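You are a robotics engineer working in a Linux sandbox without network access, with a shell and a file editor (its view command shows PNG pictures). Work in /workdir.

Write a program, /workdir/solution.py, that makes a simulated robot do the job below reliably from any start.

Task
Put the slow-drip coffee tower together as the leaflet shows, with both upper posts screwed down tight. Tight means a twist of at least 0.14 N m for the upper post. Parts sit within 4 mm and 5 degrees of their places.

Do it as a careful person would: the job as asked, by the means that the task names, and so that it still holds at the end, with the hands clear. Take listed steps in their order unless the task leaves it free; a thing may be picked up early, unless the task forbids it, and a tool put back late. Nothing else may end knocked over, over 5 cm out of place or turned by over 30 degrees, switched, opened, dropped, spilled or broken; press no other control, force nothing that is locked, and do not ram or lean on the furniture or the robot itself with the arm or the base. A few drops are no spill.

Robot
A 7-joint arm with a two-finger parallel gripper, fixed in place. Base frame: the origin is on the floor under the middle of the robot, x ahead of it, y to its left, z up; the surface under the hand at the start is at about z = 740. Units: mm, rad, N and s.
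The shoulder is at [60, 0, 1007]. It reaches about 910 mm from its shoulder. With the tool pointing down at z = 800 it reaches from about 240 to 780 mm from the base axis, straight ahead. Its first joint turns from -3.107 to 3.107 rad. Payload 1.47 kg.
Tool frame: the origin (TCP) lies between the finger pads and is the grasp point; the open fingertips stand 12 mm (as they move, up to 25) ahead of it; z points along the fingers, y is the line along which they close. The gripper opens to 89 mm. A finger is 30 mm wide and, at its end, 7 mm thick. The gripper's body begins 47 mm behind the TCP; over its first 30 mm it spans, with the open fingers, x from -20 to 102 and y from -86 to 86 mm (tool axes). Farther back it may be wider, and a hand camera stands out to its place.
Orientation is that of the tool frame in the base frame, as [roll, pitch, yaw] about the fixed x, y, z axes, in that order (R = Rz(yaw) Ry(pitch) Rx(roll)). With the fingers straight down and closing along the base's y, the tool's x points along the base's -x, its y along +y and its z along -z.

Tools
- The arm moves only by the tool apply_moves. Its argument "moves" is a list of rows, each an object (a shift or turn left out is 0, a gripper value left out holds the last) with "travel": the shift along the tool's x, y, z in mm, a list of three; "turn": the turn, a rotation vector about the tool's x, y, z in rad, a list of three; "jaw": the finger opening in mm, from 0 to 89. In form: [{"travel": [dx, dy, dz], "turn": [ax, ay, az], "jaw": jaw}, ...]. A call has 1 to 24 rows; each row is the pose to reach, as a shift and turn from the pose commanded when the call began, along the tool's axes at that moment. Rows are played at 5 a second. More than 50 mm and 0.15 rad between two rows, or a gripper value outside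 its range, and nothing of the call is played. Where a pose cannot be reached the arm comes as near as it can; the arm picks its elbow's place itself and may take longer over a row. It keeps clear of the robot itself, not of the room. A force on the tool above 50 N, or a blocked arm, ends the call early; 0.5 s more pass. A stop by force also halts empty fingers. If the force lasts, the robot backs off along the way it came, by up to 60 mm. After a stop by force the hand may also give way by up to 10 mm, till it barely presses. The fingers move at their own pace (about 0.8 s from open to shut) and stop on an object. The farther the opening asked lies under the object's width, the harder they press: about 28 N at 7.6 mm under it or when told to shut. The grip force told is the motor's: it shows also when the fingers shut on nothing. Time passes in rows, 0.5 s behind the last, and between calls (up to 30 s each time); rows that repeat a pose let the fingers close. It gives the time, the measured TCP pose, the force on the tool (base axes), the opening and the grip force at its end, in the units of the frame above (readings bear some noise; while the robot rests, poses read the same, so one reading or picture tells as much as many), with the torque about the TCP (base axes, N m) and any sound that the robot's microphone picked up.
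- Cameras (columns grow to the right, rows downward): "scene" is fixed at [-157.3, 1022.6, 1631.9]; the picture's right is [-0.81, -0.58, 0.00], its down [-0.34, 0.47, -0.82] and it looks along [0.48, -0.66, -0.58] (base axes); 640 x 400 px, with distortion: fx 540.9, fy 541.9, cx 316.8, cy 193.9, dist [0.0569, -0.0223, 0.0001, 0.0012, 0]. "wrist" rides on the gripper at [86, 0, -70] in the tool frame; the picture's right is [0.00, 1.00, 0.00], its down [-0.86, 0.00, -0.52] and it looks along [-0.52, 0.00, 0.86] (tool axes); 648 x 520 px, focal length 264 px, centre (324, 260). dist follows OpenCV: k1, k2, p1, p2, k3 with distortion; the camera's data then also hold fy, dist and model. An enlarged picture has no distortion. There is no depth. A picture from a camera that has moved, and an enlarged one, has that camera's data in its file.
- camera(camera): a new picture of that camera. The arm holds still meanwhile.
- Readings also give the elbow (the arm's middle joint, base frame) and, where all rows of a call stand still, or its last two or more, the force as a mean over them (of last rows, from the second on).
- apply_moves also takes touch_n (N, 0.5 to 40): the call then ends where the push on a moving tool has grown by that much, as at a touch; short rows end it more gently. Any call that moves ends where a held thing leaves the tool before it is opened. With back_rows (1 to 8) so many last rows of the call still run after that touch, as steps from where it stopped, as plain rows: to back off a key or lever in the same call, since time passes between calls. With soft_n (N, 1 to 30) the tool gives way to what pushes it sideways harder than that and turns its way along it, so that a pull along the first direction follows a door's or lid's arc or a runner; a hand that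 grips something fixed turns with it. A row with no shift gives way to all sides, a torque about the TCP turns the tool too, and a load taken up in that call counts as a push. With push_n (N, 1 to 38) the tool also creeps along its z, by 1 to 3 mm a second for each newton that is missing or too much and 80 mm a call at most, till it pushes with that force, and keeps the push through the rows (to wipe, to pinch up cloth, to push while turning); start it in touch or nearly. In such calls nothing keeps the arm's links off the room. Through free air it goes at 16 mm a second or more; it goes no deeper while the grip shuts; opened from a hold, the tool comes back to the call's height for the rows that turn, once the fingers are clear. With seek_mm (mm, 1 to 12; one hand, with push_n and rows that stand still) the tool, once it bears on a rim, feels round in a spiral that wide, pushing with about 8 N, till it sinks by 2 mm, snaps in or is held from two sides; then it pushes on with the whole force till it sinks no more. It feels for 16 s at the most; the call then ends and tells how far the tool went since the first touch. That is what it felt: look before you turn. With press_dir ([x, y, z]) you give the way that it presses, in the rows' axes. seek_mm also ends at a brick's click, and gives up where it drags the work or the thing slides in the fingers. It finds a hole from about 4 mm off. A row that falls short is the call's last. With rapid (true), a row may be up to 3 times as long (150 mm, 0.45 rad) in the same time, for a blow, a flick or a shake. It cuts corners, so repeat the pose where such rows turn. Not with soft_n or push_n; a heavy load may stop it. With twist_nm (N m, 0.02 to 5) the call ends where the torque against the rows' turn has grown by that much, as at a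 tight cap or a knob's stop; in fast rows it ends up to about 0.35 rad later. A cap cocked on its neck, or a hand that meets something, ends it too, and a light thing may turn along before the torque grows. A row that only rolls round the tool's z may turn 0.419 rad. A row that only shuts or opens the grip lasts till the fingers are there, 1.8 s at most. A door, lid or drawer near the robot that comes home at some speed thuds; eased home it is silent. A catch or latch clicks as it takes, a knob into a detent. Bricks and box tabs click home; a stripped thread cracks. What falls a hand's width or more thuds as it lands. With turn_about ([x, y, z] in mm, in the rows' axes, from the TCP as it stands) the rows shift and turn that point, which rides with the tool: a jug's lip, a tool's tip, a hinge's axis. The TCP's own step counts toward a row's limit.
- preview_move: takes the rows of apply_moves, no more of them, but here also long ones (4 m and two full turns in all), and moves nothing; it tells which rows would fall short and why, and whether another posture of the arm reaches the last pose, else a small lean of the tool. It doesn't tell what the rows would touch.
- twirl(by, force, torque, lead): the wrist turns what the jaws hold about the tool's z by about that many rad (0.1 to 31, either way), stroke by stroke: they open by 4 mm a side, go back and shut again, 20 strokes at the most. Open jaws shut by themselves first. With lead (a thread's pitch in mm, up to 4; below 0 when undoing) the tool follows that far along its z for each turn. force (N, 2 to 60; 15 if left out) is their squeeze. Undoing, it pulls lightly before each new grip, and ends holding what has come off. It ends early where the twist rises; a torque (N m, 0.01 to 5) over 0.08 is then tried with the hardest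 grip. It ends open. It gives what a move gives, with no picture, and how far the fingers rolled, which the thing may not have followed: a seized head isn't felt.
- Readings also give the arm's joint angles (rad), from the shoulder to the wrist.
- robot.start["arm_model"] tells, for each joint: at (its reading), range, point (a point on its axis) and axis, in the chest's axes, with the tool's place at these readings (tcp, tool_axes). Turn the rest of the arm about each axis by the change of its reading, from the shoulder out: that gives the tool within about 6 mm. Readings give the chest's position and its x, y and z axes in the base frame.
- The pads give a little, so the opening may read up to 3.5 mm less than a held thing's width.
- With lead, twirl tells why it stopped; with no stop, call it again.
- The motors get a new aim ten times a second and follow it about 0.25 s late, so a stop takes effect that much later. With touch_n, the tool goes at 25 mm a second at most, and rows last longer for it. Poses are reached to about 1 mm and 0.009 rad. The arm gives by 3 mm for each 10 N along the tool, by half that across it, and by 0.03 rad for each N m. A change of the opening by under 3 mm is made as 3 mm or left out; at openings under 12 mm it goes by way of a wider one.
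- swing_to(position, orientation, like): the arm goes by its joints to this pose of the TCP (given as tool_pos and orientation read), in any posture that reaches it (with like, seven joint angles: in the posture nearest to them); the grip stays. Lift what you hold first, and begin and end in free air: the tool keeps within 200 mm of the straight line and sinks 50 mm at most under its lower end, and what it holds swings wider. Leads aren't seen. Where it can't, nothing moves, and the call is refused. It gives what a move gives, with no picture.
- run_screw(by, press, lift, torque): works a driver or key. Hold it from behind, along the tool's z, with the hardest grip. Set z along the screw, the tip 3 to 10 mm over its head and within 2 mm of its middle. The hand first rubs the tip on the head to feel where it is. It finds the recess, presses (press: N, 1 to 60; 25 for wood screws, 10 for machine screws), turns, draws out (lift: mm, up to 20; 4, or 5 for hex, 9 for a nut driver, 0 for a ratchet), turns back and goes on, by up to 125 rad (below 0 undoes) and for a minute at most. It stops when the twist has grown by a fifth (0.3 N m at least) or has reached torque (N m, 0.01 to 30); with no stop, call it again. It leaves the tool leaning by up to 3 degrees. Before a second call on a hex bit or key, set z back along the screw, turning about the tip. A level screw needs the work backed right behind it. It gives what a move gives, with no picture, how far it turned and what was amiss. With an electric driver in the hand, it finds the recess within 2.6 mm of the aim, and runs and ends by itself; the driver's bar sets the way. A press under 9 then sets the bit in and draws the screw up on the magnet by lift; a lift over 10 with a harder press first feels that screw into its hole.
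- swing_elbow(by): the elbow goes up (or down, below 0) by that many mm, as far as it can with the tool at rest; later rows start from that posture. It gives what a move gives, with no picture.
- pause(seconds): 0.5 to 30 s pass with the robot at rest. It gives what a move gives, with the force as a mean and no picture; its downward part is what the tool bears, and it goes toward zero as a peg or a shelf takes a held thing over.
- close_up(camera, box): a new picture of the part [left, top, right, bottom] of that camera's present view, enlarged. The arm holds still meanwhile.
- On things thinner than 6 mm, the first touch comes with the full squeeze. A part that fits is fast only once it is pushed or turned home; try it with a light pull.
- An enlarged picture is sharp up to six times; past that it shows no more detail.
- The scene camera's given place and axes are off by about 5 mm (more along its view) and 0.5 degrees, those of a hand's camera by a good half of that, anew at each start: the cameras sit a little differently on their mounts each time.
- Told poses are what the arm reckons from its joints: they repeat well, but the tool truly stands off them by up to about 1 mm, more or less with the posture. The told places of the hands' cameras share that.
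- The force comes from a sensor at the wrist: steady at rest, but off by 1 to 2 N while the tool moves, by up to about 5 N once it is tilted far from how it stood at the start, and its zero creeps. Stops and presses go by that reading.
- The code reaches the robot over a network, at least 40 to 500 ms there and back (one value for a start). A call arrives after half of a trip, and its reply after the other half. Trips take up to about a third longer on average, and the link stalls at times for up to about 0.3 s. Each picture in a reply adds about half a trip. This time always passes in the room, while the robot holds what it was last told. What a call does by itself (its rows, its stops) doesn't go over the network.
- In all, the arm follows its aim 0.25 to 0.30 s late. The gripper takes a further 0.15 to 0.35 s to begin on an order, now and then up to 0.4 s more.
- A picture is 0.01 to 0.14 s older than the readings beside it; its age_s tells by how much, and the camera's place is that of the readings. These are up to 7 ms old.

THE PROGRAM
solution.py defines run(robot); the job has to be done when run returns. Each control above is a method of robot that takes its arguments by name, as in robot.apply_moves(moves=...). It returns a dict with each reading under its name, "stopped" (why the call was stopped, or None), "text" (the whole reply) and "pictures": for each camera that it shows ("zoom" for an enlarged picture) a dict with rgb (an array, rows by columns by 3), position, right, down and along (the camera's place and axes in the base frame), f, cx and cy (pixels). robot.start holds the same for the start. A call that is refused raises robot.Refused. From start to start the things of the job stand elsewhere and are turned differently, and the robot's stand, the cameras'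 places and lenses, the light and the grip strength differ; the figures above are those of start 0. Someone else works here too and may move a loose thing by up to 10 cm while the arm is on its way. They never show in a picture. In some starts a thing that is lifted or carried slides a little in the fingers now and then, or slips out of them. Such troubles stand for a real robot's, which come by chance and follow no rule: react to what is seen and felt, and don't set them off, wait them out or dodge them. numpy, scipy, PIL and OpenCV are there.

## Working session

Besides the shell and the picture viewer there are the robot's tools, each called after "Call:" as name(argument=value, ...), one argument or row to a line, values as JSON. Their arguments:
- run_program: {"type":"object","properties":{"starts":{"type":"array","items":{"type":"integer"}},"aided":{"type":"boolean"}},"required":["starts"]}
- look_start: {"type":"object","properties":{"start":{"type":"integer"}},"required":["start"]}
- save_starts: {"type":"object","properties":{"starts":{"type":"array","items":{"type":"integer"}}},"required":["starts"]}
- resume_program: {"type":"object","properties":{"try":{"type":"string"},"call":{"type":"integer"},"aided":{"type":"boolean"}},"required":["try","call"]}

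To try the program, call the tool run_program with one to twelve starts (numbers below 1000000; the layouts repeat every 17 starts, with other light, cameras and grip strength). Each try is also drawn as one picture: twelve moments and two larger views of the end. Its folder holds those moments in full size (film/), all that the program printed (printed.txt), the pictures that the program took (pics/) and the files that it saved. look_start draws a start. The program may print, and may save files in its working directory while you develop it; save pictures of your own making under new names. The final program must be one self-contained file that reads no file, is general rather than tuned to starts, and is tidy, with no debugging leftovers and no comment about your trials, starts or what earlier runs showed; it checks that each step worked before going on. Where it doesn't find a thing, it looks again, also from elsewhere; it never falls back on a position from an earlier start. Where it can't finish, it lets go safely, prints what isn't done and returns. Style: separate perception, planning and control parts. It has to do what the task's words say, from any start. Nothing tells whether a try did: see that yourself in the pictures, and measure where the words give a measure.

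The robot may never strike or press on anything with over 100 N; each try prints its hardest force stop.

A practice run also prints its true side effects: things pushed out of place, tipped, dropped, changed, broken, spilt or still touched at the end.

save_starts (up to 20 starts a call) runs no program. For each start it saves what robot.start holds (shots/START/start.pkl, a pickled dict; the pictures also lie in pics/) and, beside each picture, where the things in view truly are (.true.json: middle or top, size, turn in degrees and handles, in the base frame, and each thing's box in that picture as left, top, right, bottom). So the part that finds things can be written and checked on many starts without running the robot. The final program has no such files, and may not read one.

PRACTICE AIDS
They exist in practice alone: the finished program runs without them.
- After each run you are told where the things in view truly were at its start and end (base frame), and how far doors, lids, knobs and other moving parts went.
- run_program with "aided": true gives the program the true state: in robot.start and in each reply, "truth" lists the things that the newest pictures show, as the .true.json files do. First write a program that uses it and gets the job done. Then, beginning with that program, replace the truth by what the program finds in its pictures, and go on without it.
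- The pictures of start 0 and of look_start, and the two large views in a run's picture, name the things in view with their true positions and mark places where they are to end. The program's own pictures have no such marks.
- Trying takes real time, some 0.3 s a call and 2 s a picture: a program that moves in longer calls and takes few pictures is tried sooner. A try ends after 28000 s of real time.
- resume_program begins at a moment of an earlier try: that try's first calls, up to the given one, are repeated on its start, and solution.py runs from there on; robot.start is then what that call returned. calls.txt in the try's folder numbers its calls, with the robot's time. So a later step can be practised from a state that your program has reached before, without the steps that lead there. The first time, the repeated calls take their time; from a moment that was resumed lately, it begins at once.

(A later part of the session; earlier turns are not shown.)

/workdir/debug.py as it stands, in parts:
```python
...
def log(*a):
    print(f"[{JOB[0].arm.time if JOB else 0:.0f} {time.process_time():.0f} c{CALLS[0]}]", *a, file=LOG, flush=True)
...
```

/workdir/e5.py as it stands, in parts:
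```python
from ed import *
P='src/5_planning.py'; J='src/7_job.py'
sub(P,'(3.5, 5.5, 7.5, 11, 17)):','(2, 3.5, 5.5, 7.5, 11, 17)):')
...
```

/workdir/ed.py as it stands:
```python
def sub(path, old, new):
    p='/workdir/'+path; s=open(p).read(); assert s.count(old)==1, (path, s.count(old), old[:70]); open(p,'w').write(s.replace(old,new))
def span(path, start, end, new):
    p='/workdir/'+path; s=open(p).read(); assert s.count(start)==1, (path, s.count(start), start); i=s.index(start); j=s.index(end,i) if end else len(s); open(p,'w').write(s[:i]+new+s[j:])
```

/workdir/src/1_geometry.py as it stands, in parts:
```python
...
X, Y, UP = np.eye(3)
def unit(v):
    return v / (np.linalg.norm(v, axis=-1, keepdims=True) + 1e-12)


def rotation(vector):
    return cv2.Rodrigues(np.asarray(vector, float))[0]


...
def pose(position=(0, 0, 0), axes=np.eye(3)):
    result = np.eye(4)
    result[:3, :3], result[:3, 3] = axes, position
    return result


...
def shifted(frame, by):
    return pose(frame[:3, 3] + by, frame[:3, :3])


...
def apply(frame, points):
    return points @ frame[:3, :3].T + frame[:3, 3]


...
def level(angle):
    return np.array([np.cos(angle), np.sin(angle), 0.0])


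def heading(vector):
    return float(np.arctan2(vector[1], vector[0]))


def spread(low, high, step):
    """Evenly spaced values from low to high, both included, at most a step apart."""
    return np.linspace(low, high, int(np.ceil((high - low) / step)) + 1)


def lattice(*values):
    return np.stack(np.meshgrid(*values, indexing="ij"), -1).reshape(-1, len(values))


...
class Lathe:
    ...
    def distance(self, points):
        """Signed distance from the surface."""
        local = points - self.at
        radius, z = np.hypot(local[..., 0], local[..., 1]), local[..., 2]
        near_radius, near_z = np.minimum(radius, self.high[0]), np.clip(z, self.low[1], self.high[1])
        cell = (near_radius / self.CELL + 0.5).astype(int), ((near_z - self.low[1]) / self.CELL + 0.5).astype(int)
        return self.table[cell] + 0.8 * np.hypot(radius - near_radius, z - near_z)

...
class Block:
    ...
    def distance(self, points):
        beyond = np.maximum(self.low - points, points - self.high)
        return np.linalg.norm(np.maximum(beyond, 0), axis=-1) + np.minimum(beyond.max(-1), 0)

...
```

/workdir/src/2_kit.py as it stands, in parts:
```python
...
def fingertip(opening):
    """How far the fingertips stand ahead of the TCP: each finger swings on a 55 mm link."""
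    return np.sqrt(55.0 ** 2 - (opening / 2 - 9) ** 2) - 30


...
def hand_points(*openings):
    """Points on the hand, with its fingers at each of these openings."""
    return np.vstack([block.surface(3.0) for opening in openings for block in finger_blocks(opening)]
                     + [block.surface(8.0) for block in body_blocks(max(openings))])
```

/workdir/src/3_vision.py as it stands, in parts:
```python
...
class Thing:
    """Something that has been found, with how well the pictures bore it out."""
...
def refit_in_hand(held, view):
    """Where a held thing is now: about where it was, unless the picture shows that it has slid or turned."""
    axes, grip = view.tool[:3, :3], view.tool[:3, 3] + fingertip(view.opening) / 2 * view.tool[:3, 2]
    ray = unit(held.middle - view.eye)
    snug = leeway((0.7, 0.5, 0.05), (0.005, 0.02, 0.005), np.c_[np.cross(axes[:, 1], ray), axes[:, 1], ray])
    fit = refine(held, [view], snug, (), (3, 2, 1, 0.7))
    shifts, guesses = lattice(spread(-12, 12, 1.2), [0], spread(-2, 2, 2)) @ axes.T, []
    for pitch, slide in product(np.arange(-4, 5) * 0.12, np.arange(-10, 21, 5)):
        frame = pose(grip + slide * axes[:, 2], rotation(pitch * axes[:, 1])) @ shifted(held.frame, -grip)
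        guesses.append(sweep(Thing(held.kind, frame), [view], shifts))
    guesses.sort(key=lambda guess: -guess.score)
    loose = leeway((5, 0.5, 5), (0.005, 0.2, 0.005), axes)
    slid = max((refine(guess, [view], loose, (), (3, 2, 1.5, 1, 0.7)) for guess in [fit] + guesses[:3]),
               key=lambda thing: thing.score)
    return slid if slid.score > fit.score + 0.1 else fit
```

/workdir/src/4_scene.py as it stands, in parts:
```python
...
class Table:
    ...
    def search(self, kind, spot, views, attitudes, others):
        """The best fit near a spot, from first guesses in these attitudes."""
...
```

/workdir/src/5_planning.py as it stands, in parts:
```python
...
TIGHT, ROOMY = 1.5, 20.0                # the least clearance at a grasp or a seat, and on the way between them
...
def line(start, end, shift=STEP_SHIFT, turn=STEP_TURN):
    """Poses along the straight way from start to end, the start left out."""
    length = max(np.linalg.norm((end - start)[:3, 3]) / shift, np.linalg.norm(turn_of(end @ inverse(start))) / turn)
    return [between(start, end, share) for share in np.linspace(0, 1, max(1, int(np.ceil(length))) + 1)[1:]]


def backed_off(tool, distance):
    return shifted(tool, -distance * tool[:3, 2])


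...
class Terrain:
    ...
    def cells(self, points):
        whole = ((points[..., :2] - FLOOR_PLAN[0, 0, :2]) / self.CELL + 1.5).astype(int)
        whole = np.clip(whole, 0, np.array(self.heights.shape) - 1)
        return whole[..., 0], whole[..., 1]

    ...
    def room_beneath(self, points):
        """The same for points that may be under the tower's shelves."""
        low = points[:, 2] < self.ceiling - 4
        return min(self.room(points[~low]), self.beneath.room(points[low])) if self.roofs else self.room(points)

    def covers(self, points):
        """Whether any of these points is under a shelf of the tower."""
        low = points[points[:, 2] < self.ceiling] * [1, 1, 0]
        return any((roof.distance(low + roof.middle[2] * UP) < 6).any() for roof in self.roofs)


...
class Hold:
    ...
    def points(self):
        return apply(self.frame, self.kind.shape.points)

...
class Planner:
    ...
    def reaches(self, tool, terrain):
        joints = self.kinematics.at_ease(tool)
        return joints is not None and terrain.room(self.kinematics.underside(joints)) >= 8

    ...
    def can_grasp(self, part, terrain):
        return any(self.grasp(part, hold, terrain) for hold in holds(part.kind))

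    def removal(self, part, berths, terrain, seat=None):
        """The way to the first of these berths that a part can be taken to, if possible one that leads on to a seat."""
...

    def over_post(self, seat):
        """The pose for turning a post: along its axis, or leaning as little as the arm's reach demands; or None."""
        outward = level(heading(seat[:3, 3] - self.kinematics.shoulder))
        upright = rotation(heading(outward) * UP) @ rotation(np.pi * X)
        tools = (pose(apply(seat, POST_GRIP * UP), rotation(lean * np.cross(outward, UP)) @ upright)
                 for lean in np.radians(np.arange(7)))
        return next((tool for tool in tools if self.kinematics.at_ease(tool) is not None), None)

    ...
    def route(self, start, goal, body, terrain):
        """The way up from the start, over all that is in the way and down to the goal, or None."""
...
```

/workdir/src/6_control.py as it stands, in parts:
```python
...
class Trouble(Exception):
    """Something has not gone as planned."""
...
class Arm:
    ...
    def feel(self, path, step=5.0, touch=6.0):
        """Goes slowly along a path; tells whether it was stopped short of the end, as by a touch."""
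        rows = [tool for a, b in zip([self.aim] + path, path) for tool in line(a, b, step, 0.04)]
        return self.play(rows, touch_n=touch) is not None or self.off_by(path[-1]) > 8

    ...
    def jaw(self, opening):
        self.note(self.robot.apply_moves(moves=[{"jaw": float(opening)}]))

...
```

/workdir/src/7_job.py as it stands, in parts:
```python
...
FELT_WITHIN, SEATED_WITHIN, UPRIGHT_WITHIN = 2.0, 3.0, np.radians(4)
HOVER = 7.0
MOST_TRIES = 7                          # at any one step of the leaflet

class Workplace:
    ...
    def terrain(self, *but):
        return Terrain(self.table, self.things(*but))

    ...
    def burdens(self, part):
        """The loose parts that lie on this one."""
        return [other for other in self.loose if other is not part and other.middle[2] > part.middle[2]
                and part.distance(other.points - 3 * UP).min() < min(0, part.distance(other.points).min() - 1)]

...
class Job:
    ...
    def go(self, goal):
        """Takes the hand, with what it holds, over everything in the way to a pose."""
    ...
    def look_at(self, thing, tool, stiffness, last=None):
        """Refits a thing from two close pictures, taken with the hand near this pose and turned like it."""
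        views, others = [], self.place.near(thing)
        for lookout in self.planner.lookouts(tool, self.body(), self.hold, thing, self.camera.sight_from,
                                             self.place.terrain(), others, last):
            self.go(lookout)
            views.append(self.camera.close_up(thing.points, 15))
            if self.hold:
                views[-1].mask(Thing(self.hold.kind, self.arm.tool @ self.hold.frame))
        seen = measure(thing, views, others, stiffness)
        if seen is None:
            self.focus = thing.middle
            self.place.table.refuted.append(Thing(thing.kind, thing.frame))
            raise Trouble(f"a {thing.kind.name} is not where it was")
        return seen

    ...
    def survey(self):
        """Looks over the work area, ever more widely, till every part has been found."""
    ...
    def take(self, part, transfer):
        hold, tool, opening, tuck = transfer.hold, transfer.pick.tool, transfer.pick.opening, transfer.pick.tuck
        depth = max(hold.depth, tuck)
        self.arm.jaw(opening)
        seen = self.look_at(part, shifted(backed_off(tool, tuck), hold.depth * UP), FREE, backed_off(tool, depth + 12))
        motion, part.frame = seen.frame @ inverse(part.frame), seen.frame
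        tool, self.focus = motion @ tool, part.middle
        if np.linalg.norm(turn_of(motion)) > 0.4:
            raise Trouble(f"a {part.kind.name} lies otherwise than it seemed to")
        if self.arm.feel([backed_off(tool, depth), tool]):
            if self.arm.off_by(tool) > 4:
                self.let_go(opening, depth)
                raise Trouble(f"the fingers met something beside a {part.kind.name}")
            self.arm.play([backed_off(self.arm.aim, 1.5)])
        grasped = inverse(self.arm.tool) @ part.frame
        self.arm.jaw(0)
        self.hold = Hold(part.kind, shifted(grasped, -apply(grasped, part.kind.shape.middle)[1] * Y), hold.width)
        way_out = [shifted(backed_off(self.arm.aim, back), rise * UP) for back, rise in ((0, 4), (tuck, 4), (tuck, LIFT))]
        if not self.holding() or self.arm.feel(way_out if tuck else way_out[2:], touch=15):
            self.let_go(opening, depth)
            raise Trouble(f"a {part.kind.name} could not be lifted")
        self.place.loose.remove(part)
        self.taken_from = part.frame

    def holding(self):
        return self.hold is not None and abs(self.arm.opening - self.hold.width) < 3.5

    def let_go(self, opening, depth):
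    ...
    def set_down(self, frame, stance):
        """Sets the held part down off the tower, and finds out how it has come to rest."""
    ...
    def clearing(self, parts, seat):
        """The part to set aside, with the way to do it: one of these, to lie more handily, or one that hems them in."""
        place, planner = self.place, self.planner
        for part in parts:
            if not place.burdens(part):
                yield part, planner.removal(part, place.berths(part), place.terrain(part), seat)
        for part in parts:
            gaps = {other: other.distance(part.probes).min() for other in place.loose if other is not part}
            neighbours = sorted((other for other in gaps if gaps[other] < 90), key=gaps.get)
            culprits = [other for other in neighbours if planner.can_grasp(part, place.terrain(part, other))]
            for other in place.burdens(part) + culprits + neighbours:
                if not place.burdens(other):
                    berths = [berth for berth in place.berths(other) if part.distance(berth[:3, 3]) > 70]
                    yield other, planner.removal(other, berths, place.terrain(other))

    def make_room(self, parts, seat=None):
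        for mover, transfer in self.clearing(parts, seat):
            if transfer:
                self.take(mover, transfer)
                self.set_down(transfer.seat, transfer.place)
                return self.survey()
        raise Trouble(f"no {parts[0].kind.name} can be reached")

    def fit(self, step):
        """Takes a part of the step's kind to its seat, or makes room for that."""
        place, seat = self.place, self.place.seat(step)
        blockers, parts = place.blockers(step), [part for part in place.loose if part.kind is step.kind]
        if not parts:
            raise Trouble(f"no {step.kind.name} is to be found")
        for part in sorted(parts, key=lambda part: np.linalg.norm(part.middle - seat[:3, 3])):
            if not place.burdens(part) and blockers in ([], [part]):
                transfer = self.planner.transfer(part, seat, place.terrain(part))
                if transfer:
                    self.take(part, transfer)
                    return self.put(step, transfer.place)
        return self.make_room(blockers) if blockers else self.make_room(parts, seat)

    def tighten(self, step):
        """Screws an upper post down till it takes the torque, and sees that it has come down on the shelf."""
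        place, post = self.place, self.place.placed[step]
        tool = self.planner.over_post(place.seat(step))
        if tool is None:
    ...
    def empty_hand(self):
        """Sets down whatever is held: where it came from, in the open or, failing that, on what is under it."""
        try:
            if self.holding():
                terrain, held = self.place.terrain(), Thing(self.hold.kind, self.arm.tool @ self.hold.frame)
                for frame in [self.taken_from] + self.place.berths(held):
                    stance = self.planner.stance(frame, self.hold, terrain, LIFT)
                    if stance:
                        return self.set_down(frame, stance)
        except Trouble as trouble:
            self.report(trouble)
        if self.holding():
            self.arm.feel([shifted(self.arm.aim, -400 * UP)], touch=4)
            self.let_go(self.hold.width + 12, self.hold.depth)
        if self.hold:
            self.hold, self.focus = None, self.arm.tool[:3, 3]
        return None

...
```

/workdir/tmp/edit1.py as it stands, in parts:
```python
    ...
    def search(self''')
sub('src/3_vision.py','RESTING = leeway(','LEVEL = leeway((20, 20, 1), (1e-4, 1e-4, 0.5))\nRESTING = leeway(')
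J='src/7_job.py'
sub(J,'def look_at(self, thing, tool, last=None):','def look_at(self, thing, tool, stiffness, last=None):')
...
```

```bash
cd /workdir && grep -n "" runs/019_start11/log.txt | awk -F'[][ ]' '$2>1230 && $2<1800' | grep -v "UNKNOWN water globe \[.*, 1[0-9][0-9][0-9]\.0\]\|UNKNOWN water globe \[.*, 9[0-9][0-9]\.0\]" | cut -c1-190 | head -50
```

```text
193:[1231 141 c557]     taken 54.8
194:[1241 141 c564]     measure valve [149, 150] d [ 1.08  0.03 -0.38] [-0. -0. -0.] score 0.63
195:[1241 142 c565]     hand 151 d [-0.31 -0.28 -0.3 ] [-0.  -0.1 -0. ] score 0.77
196:[1245 142 c568]     hand 152 d [-0.11 -0.29 -0.1 ] [-0.   0.1 -0. ] score 0.70
197:[1250 142 c570]     lower from [ 0.69 -0.1  19.2 ] to [0.69 0.1  0.2 ] calls 1 54.0
198:[1255 142 c573]     seated True d [ 0.74  0.25 -0.05] [ 0. -0. -0.] score 0.80
199:[1255 142 c573] STEP globe 45.0
200:[1255 143 c573]   take globe [487.5 314.9 789.8] tilt 0.0 score 0.71 costs 1.3 0.7 0.5 foot [-0.    0.   37.61] ax [ 0.  0. -1.]
201:[1266 143 c580]     measure globe [154, 155] d [-1.84  0.61  0.16] [ 0. -0. -0.] score 0.81
202:[1274 143 c583]     taken 52.9
203:[1286 144 c593]     measure valve [156, 157] d [ 0.85  0.33 -0.28] [-0. -0. -0.] score 0.65
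204:[1286 144 c593] TROUBLE a globe has slipped out of the fingers [ 423.1  162.4 1008.4] 52.5
205:[1305 146 c605] review 4 views 158-161 base [469.62 111.45 740.4 ] mount [-1.36  2.09 -1.63] missing ['globe']
210:[1321 147 c611]     swing False [-0.38 -0.99 -0.58  2.54 -0.36  1.27  0.42] [-0.67 -0.92 -0.39  2.55 -0.16  1.26  0.23]
211:[1321 147 c611]     swing False [-0.38 -0.99 -0.58  2.54 -0.36  1.27  0.42] [-0.95 -0.85 -0.2   2.55  0.04  1.25  0.04]
212:[1321 147 c611]     swing False [-0.38 -0.99 -0.58  2.54 -0.36  1.27  0.42] [-1.23 -0.78  0.    2.55  0.24  1.23 -0.16]
213:[1321 147 c612]     swing False [-0.38 -0.99 -0.58  2.54 -0.36  1.27  0.42] [-0.67 -0.92 -0.39  2.55 -0.16  1.26  0.23]
214:[1321 147 c612]     swing False [-0.38 -0.99 -0.58  2.54 -0.36  1.27  0.42] [-0.95 -0.85 -0.2   2.55  0.04  1.25  0.04]
215:[1321 147 c612]     swing False [-0.38 -0.99 -0.58  2.54 -0.36  1.27  0.42] [-1.23 -0.78  0.    2.55  0.24  1.23 -0.16]
216:[1364 181 c637] review 5 views 162-173 base [469.51 111.56 740.78] mount [-1.36  2.09 -1.63] missing ['globe']
229:[1412 182 c646]     swing False [-0.41 -1.   -0.76  2.58 -0.54  1.18  0.51] [-0.74 -0.9  -0.51  2.59 -0.27  1.14  0.28]
230:[1412 182 c646]     swing False [-0.41 -1.   -0.76  2.58 -0.54  1.18  0.51] [-1.07 -0.79 -0.25  2.6  -0.01  1.1   0.06]
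231:[1412 182 c646]     swing False [-0.41 -1.   -0.76  2.58 -0.54  1.18  0.51] [-1.4  -0.68  0.    2.6   0.26  1.06 -0.17]
232:[1412 182 c647]     swing False [-0.41 -1.   -0.76  2.58 -0.54  1.18  0.51] [-0.74 -0.9  -0.51  2.59 -0.27  1.14  0.28]
233:[1412 182 c647]     swing False [-0.41 -1.   -0.76  2.58 -0.54  1.18  0.51] [-1.07 -0.79 -0.25  2.6  -0.01  1.1   0.06]
234:[1412 182 c647]     swing False [-0.41 -1.   -0.76  2.58 -0.54  1.18  0.51] [-1.4  -0.68  0.    2.6   0.26  1.06 -0.17]
235:[1420 182 c650]     swing True [ 1.47 -0.78 -1.97  1.08 -0.51  1.94  0.33] [ 0.76 -0.38 -1.46  1.1  -0.3   1.89  0.2 ]
236:[1420 182 c650]     swing False [ 1.46 -0.8  -1.92  1.07 -0.54  1.96  0.35] [ 0.4  -0.2  -1.17  1.1  -0.22  1.88  0.15]
237:[1420 182 c650]     swing False [ 1.46 -0.8  -1.92  1.07 -0.54  1.96  0.35] [ 0.04 -0.02 -0.87  1.1  -0.14  1.88  0.1 ]
238:[1420 182 c650]     swing False [ 1.46 -0.8  -1.92  1.07 -0.54  1.96  0.35] [-0.32  0.16 -0.58  1.1  -0.07  1.87  0.05]
239:[1420 182 c650]     swing False [ 1.46 -0.8  -1.92  1.07 -0.54  1.96  0.35] [-0.69  0.34 -0.29  1.1   0.01  1.86  0.01]
240:[1420 182 c650]     swing False [ 1.46 -0.8  -1.92  1.07 -0.54  1.96  0.35] [-1.05  0.51  0.    1.1   0.09  1.85 -0.04]
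241:[1423 182 c653]     swing True [ 1.45 -0.82 -1.88  1.07 -0.57  1.97  0.36] [ 0.74 -0.43 -1.37  1.08 -0.36  1.93  0.24]
242:[1423 182 c653]     swing False [ 1.43 -1.1  -1.43  1.03 -0.95  2.15  0.54] [ 0.38 -0.24 -1.1   1.09 -0.27  1.91  0.18]
243:[1423 182 c653]     swing False [ 1.43 -1.1  -1.43  1.03 -0.95  2.15  0.54] [ 0.03 -0.05 -0.82  1.09 -0.18  1.89  0.12]
244:[1423 182 c653]     swing False [ 1.43 -1.1  -1.43  1.03 -0.95  2.15  0.54] [-0.33  0.14 -0.55  1.1  -0.09  1.88  0.07]
245:[1423 182 c653]     swing False [ 1.43 -1.1  -1.43  1.03 -0.95  2.15  0.54] [-0.69  0.33 -0.27  1.1  -0.    1.86  0.01]
246:[1423 182 c653]     swing False [ 1.43 -1.1  -1.43  1.03 -0.95  2.15  0.54] [-1.05  0.51  0.    1.1   0.09  1.85 -0.04]
247:[1428 182 c656]     swing True [ 1.32 -1.16 -1.4   1.55 -1.07  1.48  0.61] [ 0.61 -0.73 -0.89  1.57 -0.69  1.4   0.38]
248:[1428 182 c656]     swing False [ 1.31 -1.11 -1.45  1.55 -1.02  1.44  0.59] [ 0.25 -0.47 -0.67  1.58 -0.46  1.32  0.25]
249:[1428 182 c656]     swing False [ 1.31 -1.11 -1.45  1.55 -1.02  1.44  0.59] [-0.12 -0.21 -0.44  1.59 -0.22  1.24  0.13]
250:[1431 182 c657]     swing True [ 1.31 -1.11 -1.45  1.55 -1.02  1.44  0.59] [-0.48  0.04 -0.22  1.6   0.01  1.16 -0.  ]
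251:[1463 183 c676]     swing False [-0.35 -1.14 -0.5   2.67 -0.28  1.42  0.38] [-0.73 -1.05 -0.25  2.68 -0.03  1.41  0.1 ]
252:[1463 183 c676]     swing False [-0.35 -1.14 -0.5   2.67 -0.28  1.42  0.38] [-1.11 -0.97  0.    2.68  0.22  1.4  -0.18]
253:[1463 184 c677]     swing False [-0.35 -1.14 -0.5   2.67 -0.28  1.42  0.38] [-0.73 -1.05 -0.25  2.68 -0.03  1.41  0.1 ]
254:[1463 184 c677]     swing False [-0.35 -1.14 -0.5   2.67 -0.28  1.42  0.38] [-1.11 -0.97  0.    2.68  0.22  1.4  -0.18]
255:[1561 223 c736] review 6 views 174-205 base [469.49 111.41 740.64] mount [-1.36  2.09 -1.63] missing ['globe']
288:[1608 224 c743]     swing False [-0.39 -1.24 -0.55  2.69 -0.47  1.29  0.53] [-0.68 -1.16 -0.37  2.7  -0.23  1.26  0.3 ]
289:[1608 224 c743]     swing False [-0.39 -1.24 -0.55  2.69 -0.47  1.29  0.53] [-0.96 -1.08 -0.18  2.7   0.01  1.23  0.07]
290:[1608 224 c743]     swing False [-0.39 -1.24 -0.55  2.69 -0.47  1.29  0.53] [-1.25 -1.01  0.    2.71  0.25  1.21 -0.16]
```

```bash
cd /workdir && grep -v "swing\|UNKNOWN water globe \[.*, 1[0-9][0-9][0-9]\.0\]\|UNKNOWN water globe \[.*, 9[0-9][0-9]\.0\]" runs/019_start11/log.txt | awk -F'[][ ]' '$2>1600 && $2<1900' | cut -c1-190 | head -30; echo; grep -h "take \|taken" runs/019_start*/log.txt | awk '/take /{k=$5} /taken/{print k, int($5*2+0.5)/2}' | sort | uniq -c | awk '{printf "%s:%s(x%s) ", $2,$3,$1}'
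```

```text
[1649 254 c770] review 7 views 206-217 base [469.86 111.55 740.58] mount [-1.36  2.09 -1.63] missing []
[1649 254 c770]     new globe [ 670.8 -422.1  781.1] tilt 153.3 score 0.53
[1649 254 c770] STEP globe 45.0
[1649 255 c770]   take globe [ 670.8 -422.1  781.1] tilt 153.3 score 0.53 costs 3.7 1.3 2.0 foot [44.    0.   19.61] ax [-1.  0. -0.]
[1680 255 c771]   NOTE: None ['heard: thud'] [-1.4, 0.0, 0.2] [266.8, 519.1, 1056.0] 67.7
[1702 256 c783]     measure globe [218, 219] None
[1702 256 c783] TROUBLE a globe is not where it was [ 670.5 -355.2  803.5] 67.7
[1727 292 c799] review 9 views 220-223 base [469.86 111.55 740.58] mount [-1.36  2.09 -1.63] missing ['globe']
[1727 292 c799]     gone globe [ 670.8 -422.1  781.1] tilt 153.3 score 0.53
[1727 292 c799]     UNKNOWN water globe [325.0, 487.0, 784.0] -117.0 180
[1810 313 c829] review 10 views 224-235 base [469.52 111.38 740.88] mount [-1.36  2.09 -1.63] missing []
[1810 313 c829]     new globe [324.2 487.2 784.4] tilt 179.8 score 0.69
[1810 313 c829] STEP globe 45.0
[1810 355 c829]   take globe [324.2 487.2 784.4] tilt 179.8 score 0.69 costs 4.1 0.6 1.3 foot [28.51  0.   -0.89] ax [-0.87  0.    0.5 ]
[1852 355 c839]     measure globe [236, 237] d [-0.15 -0.1  -0.19] [-0.  0.  0.] score 0.80
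[1859 355 c842]     taken 53.3
[1859 355 c842]   set down [608.51 -15.99 768.14] [-0.03  1.    0.  ]
[1876 356 c850]     SLID 238 d [-11.99  -0.2    2.44] [0.  3.3 0. ] score 0.72
[1882 356 c852]     lower from [ 0.13 -0.9  22.19] to [ 0.53 -0.2   0.79] calls 1 53.3

cylinder:42(x2) cylinder:42.5(x5) cylinder:43(x1) cylinder:43.5(x1) cylinder:44(x3) finial:18.5(x4) finial:19(x1) finial:19.5(x5) finial:20(x4) funnel:54(x3) funnel:55(x2) funnel:55.5(x3) funnel:56(x4) globe:53(x2) globe:53.5(x3) globe:54(x1) globe:54.5(x3) globe:55(x3) globe:55.5(x1) globe:56(x1) lid:14.5(x6) lid:15(x6) post:19(x5) post:20(x7) server:52(x2) server:52.5(x2) server:53(x2) server:53.5(x3) server:54(x3) shelf:50(x12) spreader:11.5(x3) spreader:12(x9) valve:22.5(x6) valve:23(x2) valve:24(x1) valve:24.5(x3) 
```

View /workdir/runs/019_start11/film.png

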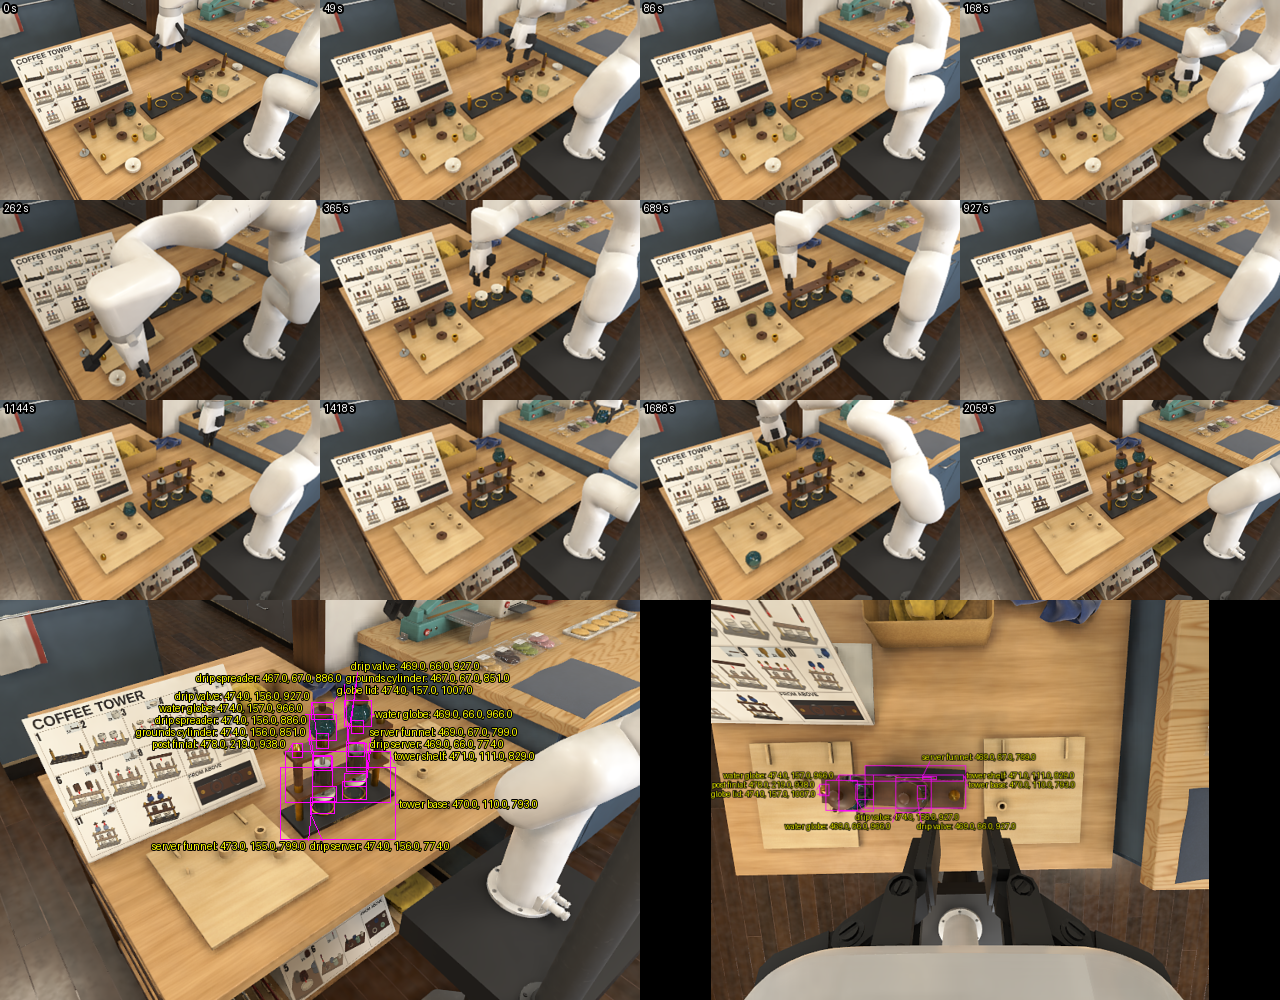

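```bash
cd /workdir && cat > t31.py <<'EOF'
import sys,re,glob,numpy as np
# final offsets from ideal place (base frame of tower), from aided TRUE lines
for d in sys.argv[1:]:
    T=[(m[1].split()[-1],np.array(m[2].split(),float),m[3]) for l in open(d+'/log.txt') if (m:=re.search(r'TRUE (.*) \[(.*)\] (\S+)',l))][-16:]
    b=[p for n,p,_ in T if n=='base'][0]; out=[]
    for n,p,t in sorted(T,key=lambda t:(np.sign(round(t[1][0]/40)),t[1][2])):
        if n=='base': continue
        x=p[0]-b[0]/2; ideal=min((-108,-45,0,45,108),key=lambda i:abs(i-x)); out.append(f"{n[:3]} {x-ideal:+.1f},{p[1]-b[1]/2:+.1f}"+(f" t{t}" if t!='0' else ''))
    print(d[-7:],b[:2],' | '.join(out))
EOF
python3 t31.py runs/019_start1?; grep -h "held thing left" runs/01[579]_start*/log.txt | grep TROUBLE | sed 's/.*measured[^[]*//' | cut -c1-200 | head -4; grep -h "lower from" runs/019_start*/log.txt | sed 's/.*to \[//; s/\] calls/ /' | awk '{r=sqrt($1*$1+$2*$2); if(r>1.5)n++; if($4>1)m++; t++} END{print t,n,m}'; grep -c SEEK runs/019_start*/log.txt
```

```text
start11 [-1.4  0.2] ser +0.3,-1.9 | fun +1.3,-1.8 | cyl +1.2,+0.2 | spr +1.2,+0.2 | val +0.3,-1.9 | glo +0.3,-1.9 | she +0.4,-0.8 | ser +0.5,-0.8 | fun -0.6,+0.2 | cyl +0.5,-0.8 | spr +0.5,-0.8 | val +0.5,-0.8 | fin +0.6,-0.5 | glo +1.5,-0.7 | lid +1.5,-0.7
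start12 [-0.2 -0.3] ser +0.5,-1.4 | fun -0.4,-1.1 | cyl +0.5,-1.4 | spr +0.5,-1.4 | val -0.4,-1.1 | glo +0.5,-1.4 | lid +1.1,-2.6 | she -0.5,-1.2 | ser -1.1,+0.0 | fun -0.2,-0.3 | cyl -0.2,-0.3 | spr -0.5,-1.2 | val -0.2,-0.3 | fin -1.1,-0.5 | glo -0.2,-0.3
start13 [-0.4  1.1] ser +0.0,-0.8 | fun -0.6,+1.4 | cyl +0.6,-1.6 | spr +1.2,-2.2 | val -0.8,-1.4 | glo -0.8,-1.4 | she +0.4,-0.3 | ser -0.6,+0.4 | fun -0.6,+0.4 | cyl +0.7,-1.1 | spr +1.4,-1.9 | val +0.7,-1.1 | fin +1.0,+0.1 | glo +1.4,-1.9 | lid +0.6,-2.5
start14 [0.3 0.1] ser +0.2,-1.2 | fun -0.6,-0.7 | cyl +0.8,-0.3 | spr +0.8,-0.3 | val +0.2,-1.2 | glo +0.2,-1.2 | lid +1.1,-1.8 | she -0.3,-0.9 | ser +0.5,-0.2 | fun +0.5,-0.2 | cyl +1.2,-0.7 | spr +1.2,-0.7 | val -0.1,-1.1 | fin +0.1,-0.2 | glo -0.1,-1.1
start15 [0.2 0.4] ser -0.5,-0.3 | fun +0.5,+0.0 | cyl +0.8,-0.9 | spr +2.0,-1.6 | val +0.5,+0.0 | glo +1.5,+0.3 | lid +1.7,-0.7 | she +0.4,-0.8 | ser +1.0,-0.4 | fun +1.0,-0.4 | cyl +0.0,-0.7 | spr -0.9,-1.0 | val -0.2,+0.3 | fin +0.1,+0.5 | glo +0.0,-0.7
start16 [-0.8  1. ] ser +1.4,+0.1 | fun +0.8,-0.6 | cyl +1.4,+0.1 | spr +2.1,+0.9 | val +0.7,+0.8 | fin -0.1,+1.2 | glo +0.7,+0.8 | lid +1.4,+1.5 | she +0.4,-0.1 | ser +0.7,-0.3 | fun -1.4,+0.3 | cyl +1.4,+0.5 | spr +2.8,+0.6 | val +1.4,+0.5 | glo +2.1,-0.2
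[413.1 555.7 901.4] 0.0
[507.9 -16.7 944.5] 0.0
[203.  387.1 946.4] 0.0
[364.  458.2 866.6] 0.0
122  19
runs/019_start11/log.txt:0
runs/019_start12/log.txt:0
runs/019_start13/log.txt:0
runs/019_start14/log.txt:0
runs/019_start15/log.txt:0
runs/019_start16/log.txt:0
```

```bash
cd /workdir && cat > tmp/e.py <<'EOF'
from ed import *
J='src/7_job.py'
sub(J,'''        return self.hold is not None and abs(self.arm.opening - self.hold.width) < 3.5
''','''        return self.hold is not None and self.arm.opening > SHUT
''')
sub(J,'''        if not self.holding() or self.arm.feel(way_out if tuck else way_out[2:], touch=15):
''','''        if abs(self.arm.opening - hold.width) > GRIP_WITHIN or self.arm.feel(way_out if tuck else way_out[2:], touch=15):
''')
sub(J,'''HOVER = 7.0
''','''HOVER = 7.0                             # over a seat, before a part goes in
SHUT, GRIP_WITHIN = 3.0, 5.5            # the opening with nothing in the fingers, and how near a part's width it is with one
''')
sub(J,'''        try:
            if self.holding():
                terrain, held''','''        if self.hold:
            self.arm.jaw(0)
        try:
            if self.holding():
                terrain, held''')
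sub('src/3_vision.py','lattice(spread(-12, 12, 1.2), [0], spread(-2, 2, 2))','lattice(spread(-18, 18, 1.2), [0], spread(-2, 2, 2))')
sub('src/3_vision.py','np.arange(-10, 21, 5)','np.arange(-10, 26, 5)')
EOF
PYTHONPATH=. python3 tmp/e.py && grep -n "SHUT\|GRIP_WITHIN" src/7_job.py; grep -l "507.9 -16.7" runs/01*/log.txt; awk 'length>125{print FILENAME": "FNR": "length}' src/*.py; cat t23.py | head -60
```

```text
10:SHUT, GRIP_WITHIN = 3.0, 5.5            # the opening with nothing in the fingers, and how near a part's width it is with one
301:        if abs(self.arm.opening - hold.width) > GRIP_WITHIN or self.arm.feel(way_out if tuck else way_out[2:], touch=15):
308:        return self.hold is not None and self.arm.opening > SHUT
runs/015_start7/log.txt
src/7_job.py: 74: 131
from dev import *
REST={'server':[0,90,90,180],'funnel':[0,180,180,90],'cylinder':[90,90,180],'spreader':[0,120,120],'valve':[90,63,180],'finial':[0,90,90],'globe':[83,110,180],'lid':[0,130,130],'post':[90],'shelf':[0]}
RUNS=['015_start0','015_start6','015_start7','015_start8','013_start1','013_start2','013_start3','013_start4','013_start5']
def sf(op): return lambda tool: Sight(tool@MOUNT,264,np.array([324,260.]),np.array([648,520]),tool,op)
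def setup(seed,near):
    rng=np.random.default_rng(seed); name=RUNS[seed%len(RUNS)]
    r=Run(name,'survey'); pl=Planner(Kinematics(r.start)); j=Workplace(); j.table,j.base,j.boards,j.loose=r.table,r.base,r.boards,r.loose
    k=rng.integers(20)
    for step in j.steps[:k+1]:
        parts=sorted((p for p in j.loose if p.kind is step.kind),key=lambda p:np.linalg.norm(p.middle-j.base.middle))
        if not parts: return None
        j.loose.remove(parts[0])
        if step is not j.steps[k]: j.placed[step]=Thing(step.kind,j.seat(step))
    step=j.steps[k]; origin=parts[0].middle
    for _ in range(300):
        tilt=np.radians(rng.choice(REST[step.kind.name])); t=Thing(step.kind,pose(axes=rotation(rng.uniform(0,6.3)*UP)@rotation(tilt*Y)))
        xy=(apply(j.base.frame,np.array([rng.uniform(-150,150),rng.uniform(-75,75),0])) if near else origin+rng.uniform(0,1)*(j.seat(step)[:3,3]-origin)+rng.normal(0,40,3))[:2]
        for floor in (0,10,12):
            t.frame=shifted(t.frame,np.r_[xy-t.middle[:2],j.table.height+floor+0.1-t.points[:,2].min()])
            if all(o.distance(t.points).min()>0 for o in j.things()):
                under=np.r_[xy,j.table.height+floor-3]
                if floor==0 or any(o.distance(under)<0 for o in j.things()): return name,j,pl,step,t
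                break
def checkway(j,pl,part,tr,step=None):
    h=tr.hold; T=tr.pick.tool; tuck=tr.pick.tuck; depth=max(h.depth,tuck); empty=hand_points(round(tr.pick.opening)); full=np.vstack([hand_points(round(h.width)),h.points])
    L1=pl.lookouts(shifted(backed_off(T,tuck),h.depth*UP),empty,None,part,sf(tr.pick.opening),j.terrain(),j.near(part),backed_off(T,depth+12))
    ok=[len(L1)==2]; ok.append(ok[0] and bool(pl.route(L1[0],L1[1],empty,j.terrain())))
    ok.append(bool(pl.route(shifted(backed_off(T,tuck),22*UP),shifted(tr.place.tool,30*UP),full,j.terrain(part))))
    return '' if all(ok) else f' WAY{np.int8(ok)}'
def trial(a):
    seed,near=a; s=setup(seed,near)
    if s is None: return None
    name,j,pl,step,part=s; j.loose=[p for p in j.loose if p.kind is not step.kind]+[part]; seat=j.seat(step); t0=time.time()
    tl=lambda t:np.degrees(angle_between(t.axis,UP))
    out=f'{seed} {name[4:]} {step.kind.name} tilt {tl(part):.0f} at {apply(inverse(j.base.frame),part.middle).round()} r {np.linalg.norm(part.middle[:2]):.0f}:'
    for n in range(5):
        bl=j.blockers(step)
        tr=bl in ([],[part]) and pl.transfer(part,seat,j.terrain(part))
        if tr: out+=f' direct c{tr.cost:.0f} tuck {tr.pick.tuck}'+checkway(j,pl,part,tr); break
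        job=Job.__new__(Job); job.place,job.planner=j,pl
        for mover,mv in (job.clearing(bl,None) if bl else job.clearing([part],seat)):
            if mv:
                out+=checkway(j,pl,mover,mv); mover.frame=mv.seat; out+=f' {"self" if mover is part else mover.kind.name}->{tl(mover):.0f}'+f' tuck {mv.pick.tuck}'*bool(mv.pick.tuck)
                mover.frame=at_rest(mover).frame
                if 119<tl(mover)<121 and mover.kind not in (SPREADER,LID):
                    z=mover.points[:,2].min(); xy=mover.middle[:2]; mover.frame=pose(axes=rotation(heading(mover.axis)*UP)@rotation(np.pi/2*Y)); mover.frame=shifted(mover.frame,np.r_[xy-mover.middle[:2],z-mover.points[:,2].min()])
                break
        else: out+=' STUCK'; break
    else: out+=' LOOP'
    return out+f' {time.time()-t0:.0f}s'
if __name__=='__main__':
    import multiprocessing as mp
    near=int(sys.argv[1]); seeds=[int(a) for a in sys.argv[2:]]; seeds=range(*seeds) if len(seeds)==2 else seeds
    with mp.Pool(2) as p: R=[o for o in p.map(trial,[(s,near) for s in seeds],1) if o]
    open(f'tmp/t23_{near}.txt','w').write('\n'.join(R))
    bad=[o for o in R if any(w in o for w in('STUCK','LOOP','WAY'))]
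    print(len(R),'trials',len(bad),'bad',sum('->' in o for o in R),'regrasp; max time',max(int(o.split()[-1][:-1]) for o in R)); print('\n'.join(bad[:25]))
```

```bash
cd /workdir && grep "STUCK\|LOOP\|WAY" tmp/t23_1.txt; wc -l tmp/t23_1.txt tmp/t23_0.txt; grep "STUCK\|LOOP\|WAY" tmp/t23_0.txt; awk '{s+=$NF} END{print s}' tmp/t23_1.txt
```

```text
100 start6 finial tilt 90 at [-63. -69.  10.] r 583: STUCK 7s
110 start7 shelf tilt 0 at [121.  46.  16.] r 361: STUCK 17s
129 start8 shelf tilt 0 at [129. -50.  17.] r 750: STUCK 3s
132 start3 globe tilt 180 at [-63.  73.  34.] r 485: WAY[1 1 0] self->90 direct c7 tuck 0 33s
133 start4 spreader tilt 120 at [ 36. -41.  24.] r 632: globe->90 STUCK 64s
136 start6 lid tilt 0 at [-85. -35.  26.] r 560: STUCK 5s
149 start2 post tilt 90 at [-118.  -43.   22.] r 750: globe->90 STUCK 102s
  38 tmp/t23_1.txt
   2 tmp/t23_0.txt
  40 total
1367
```

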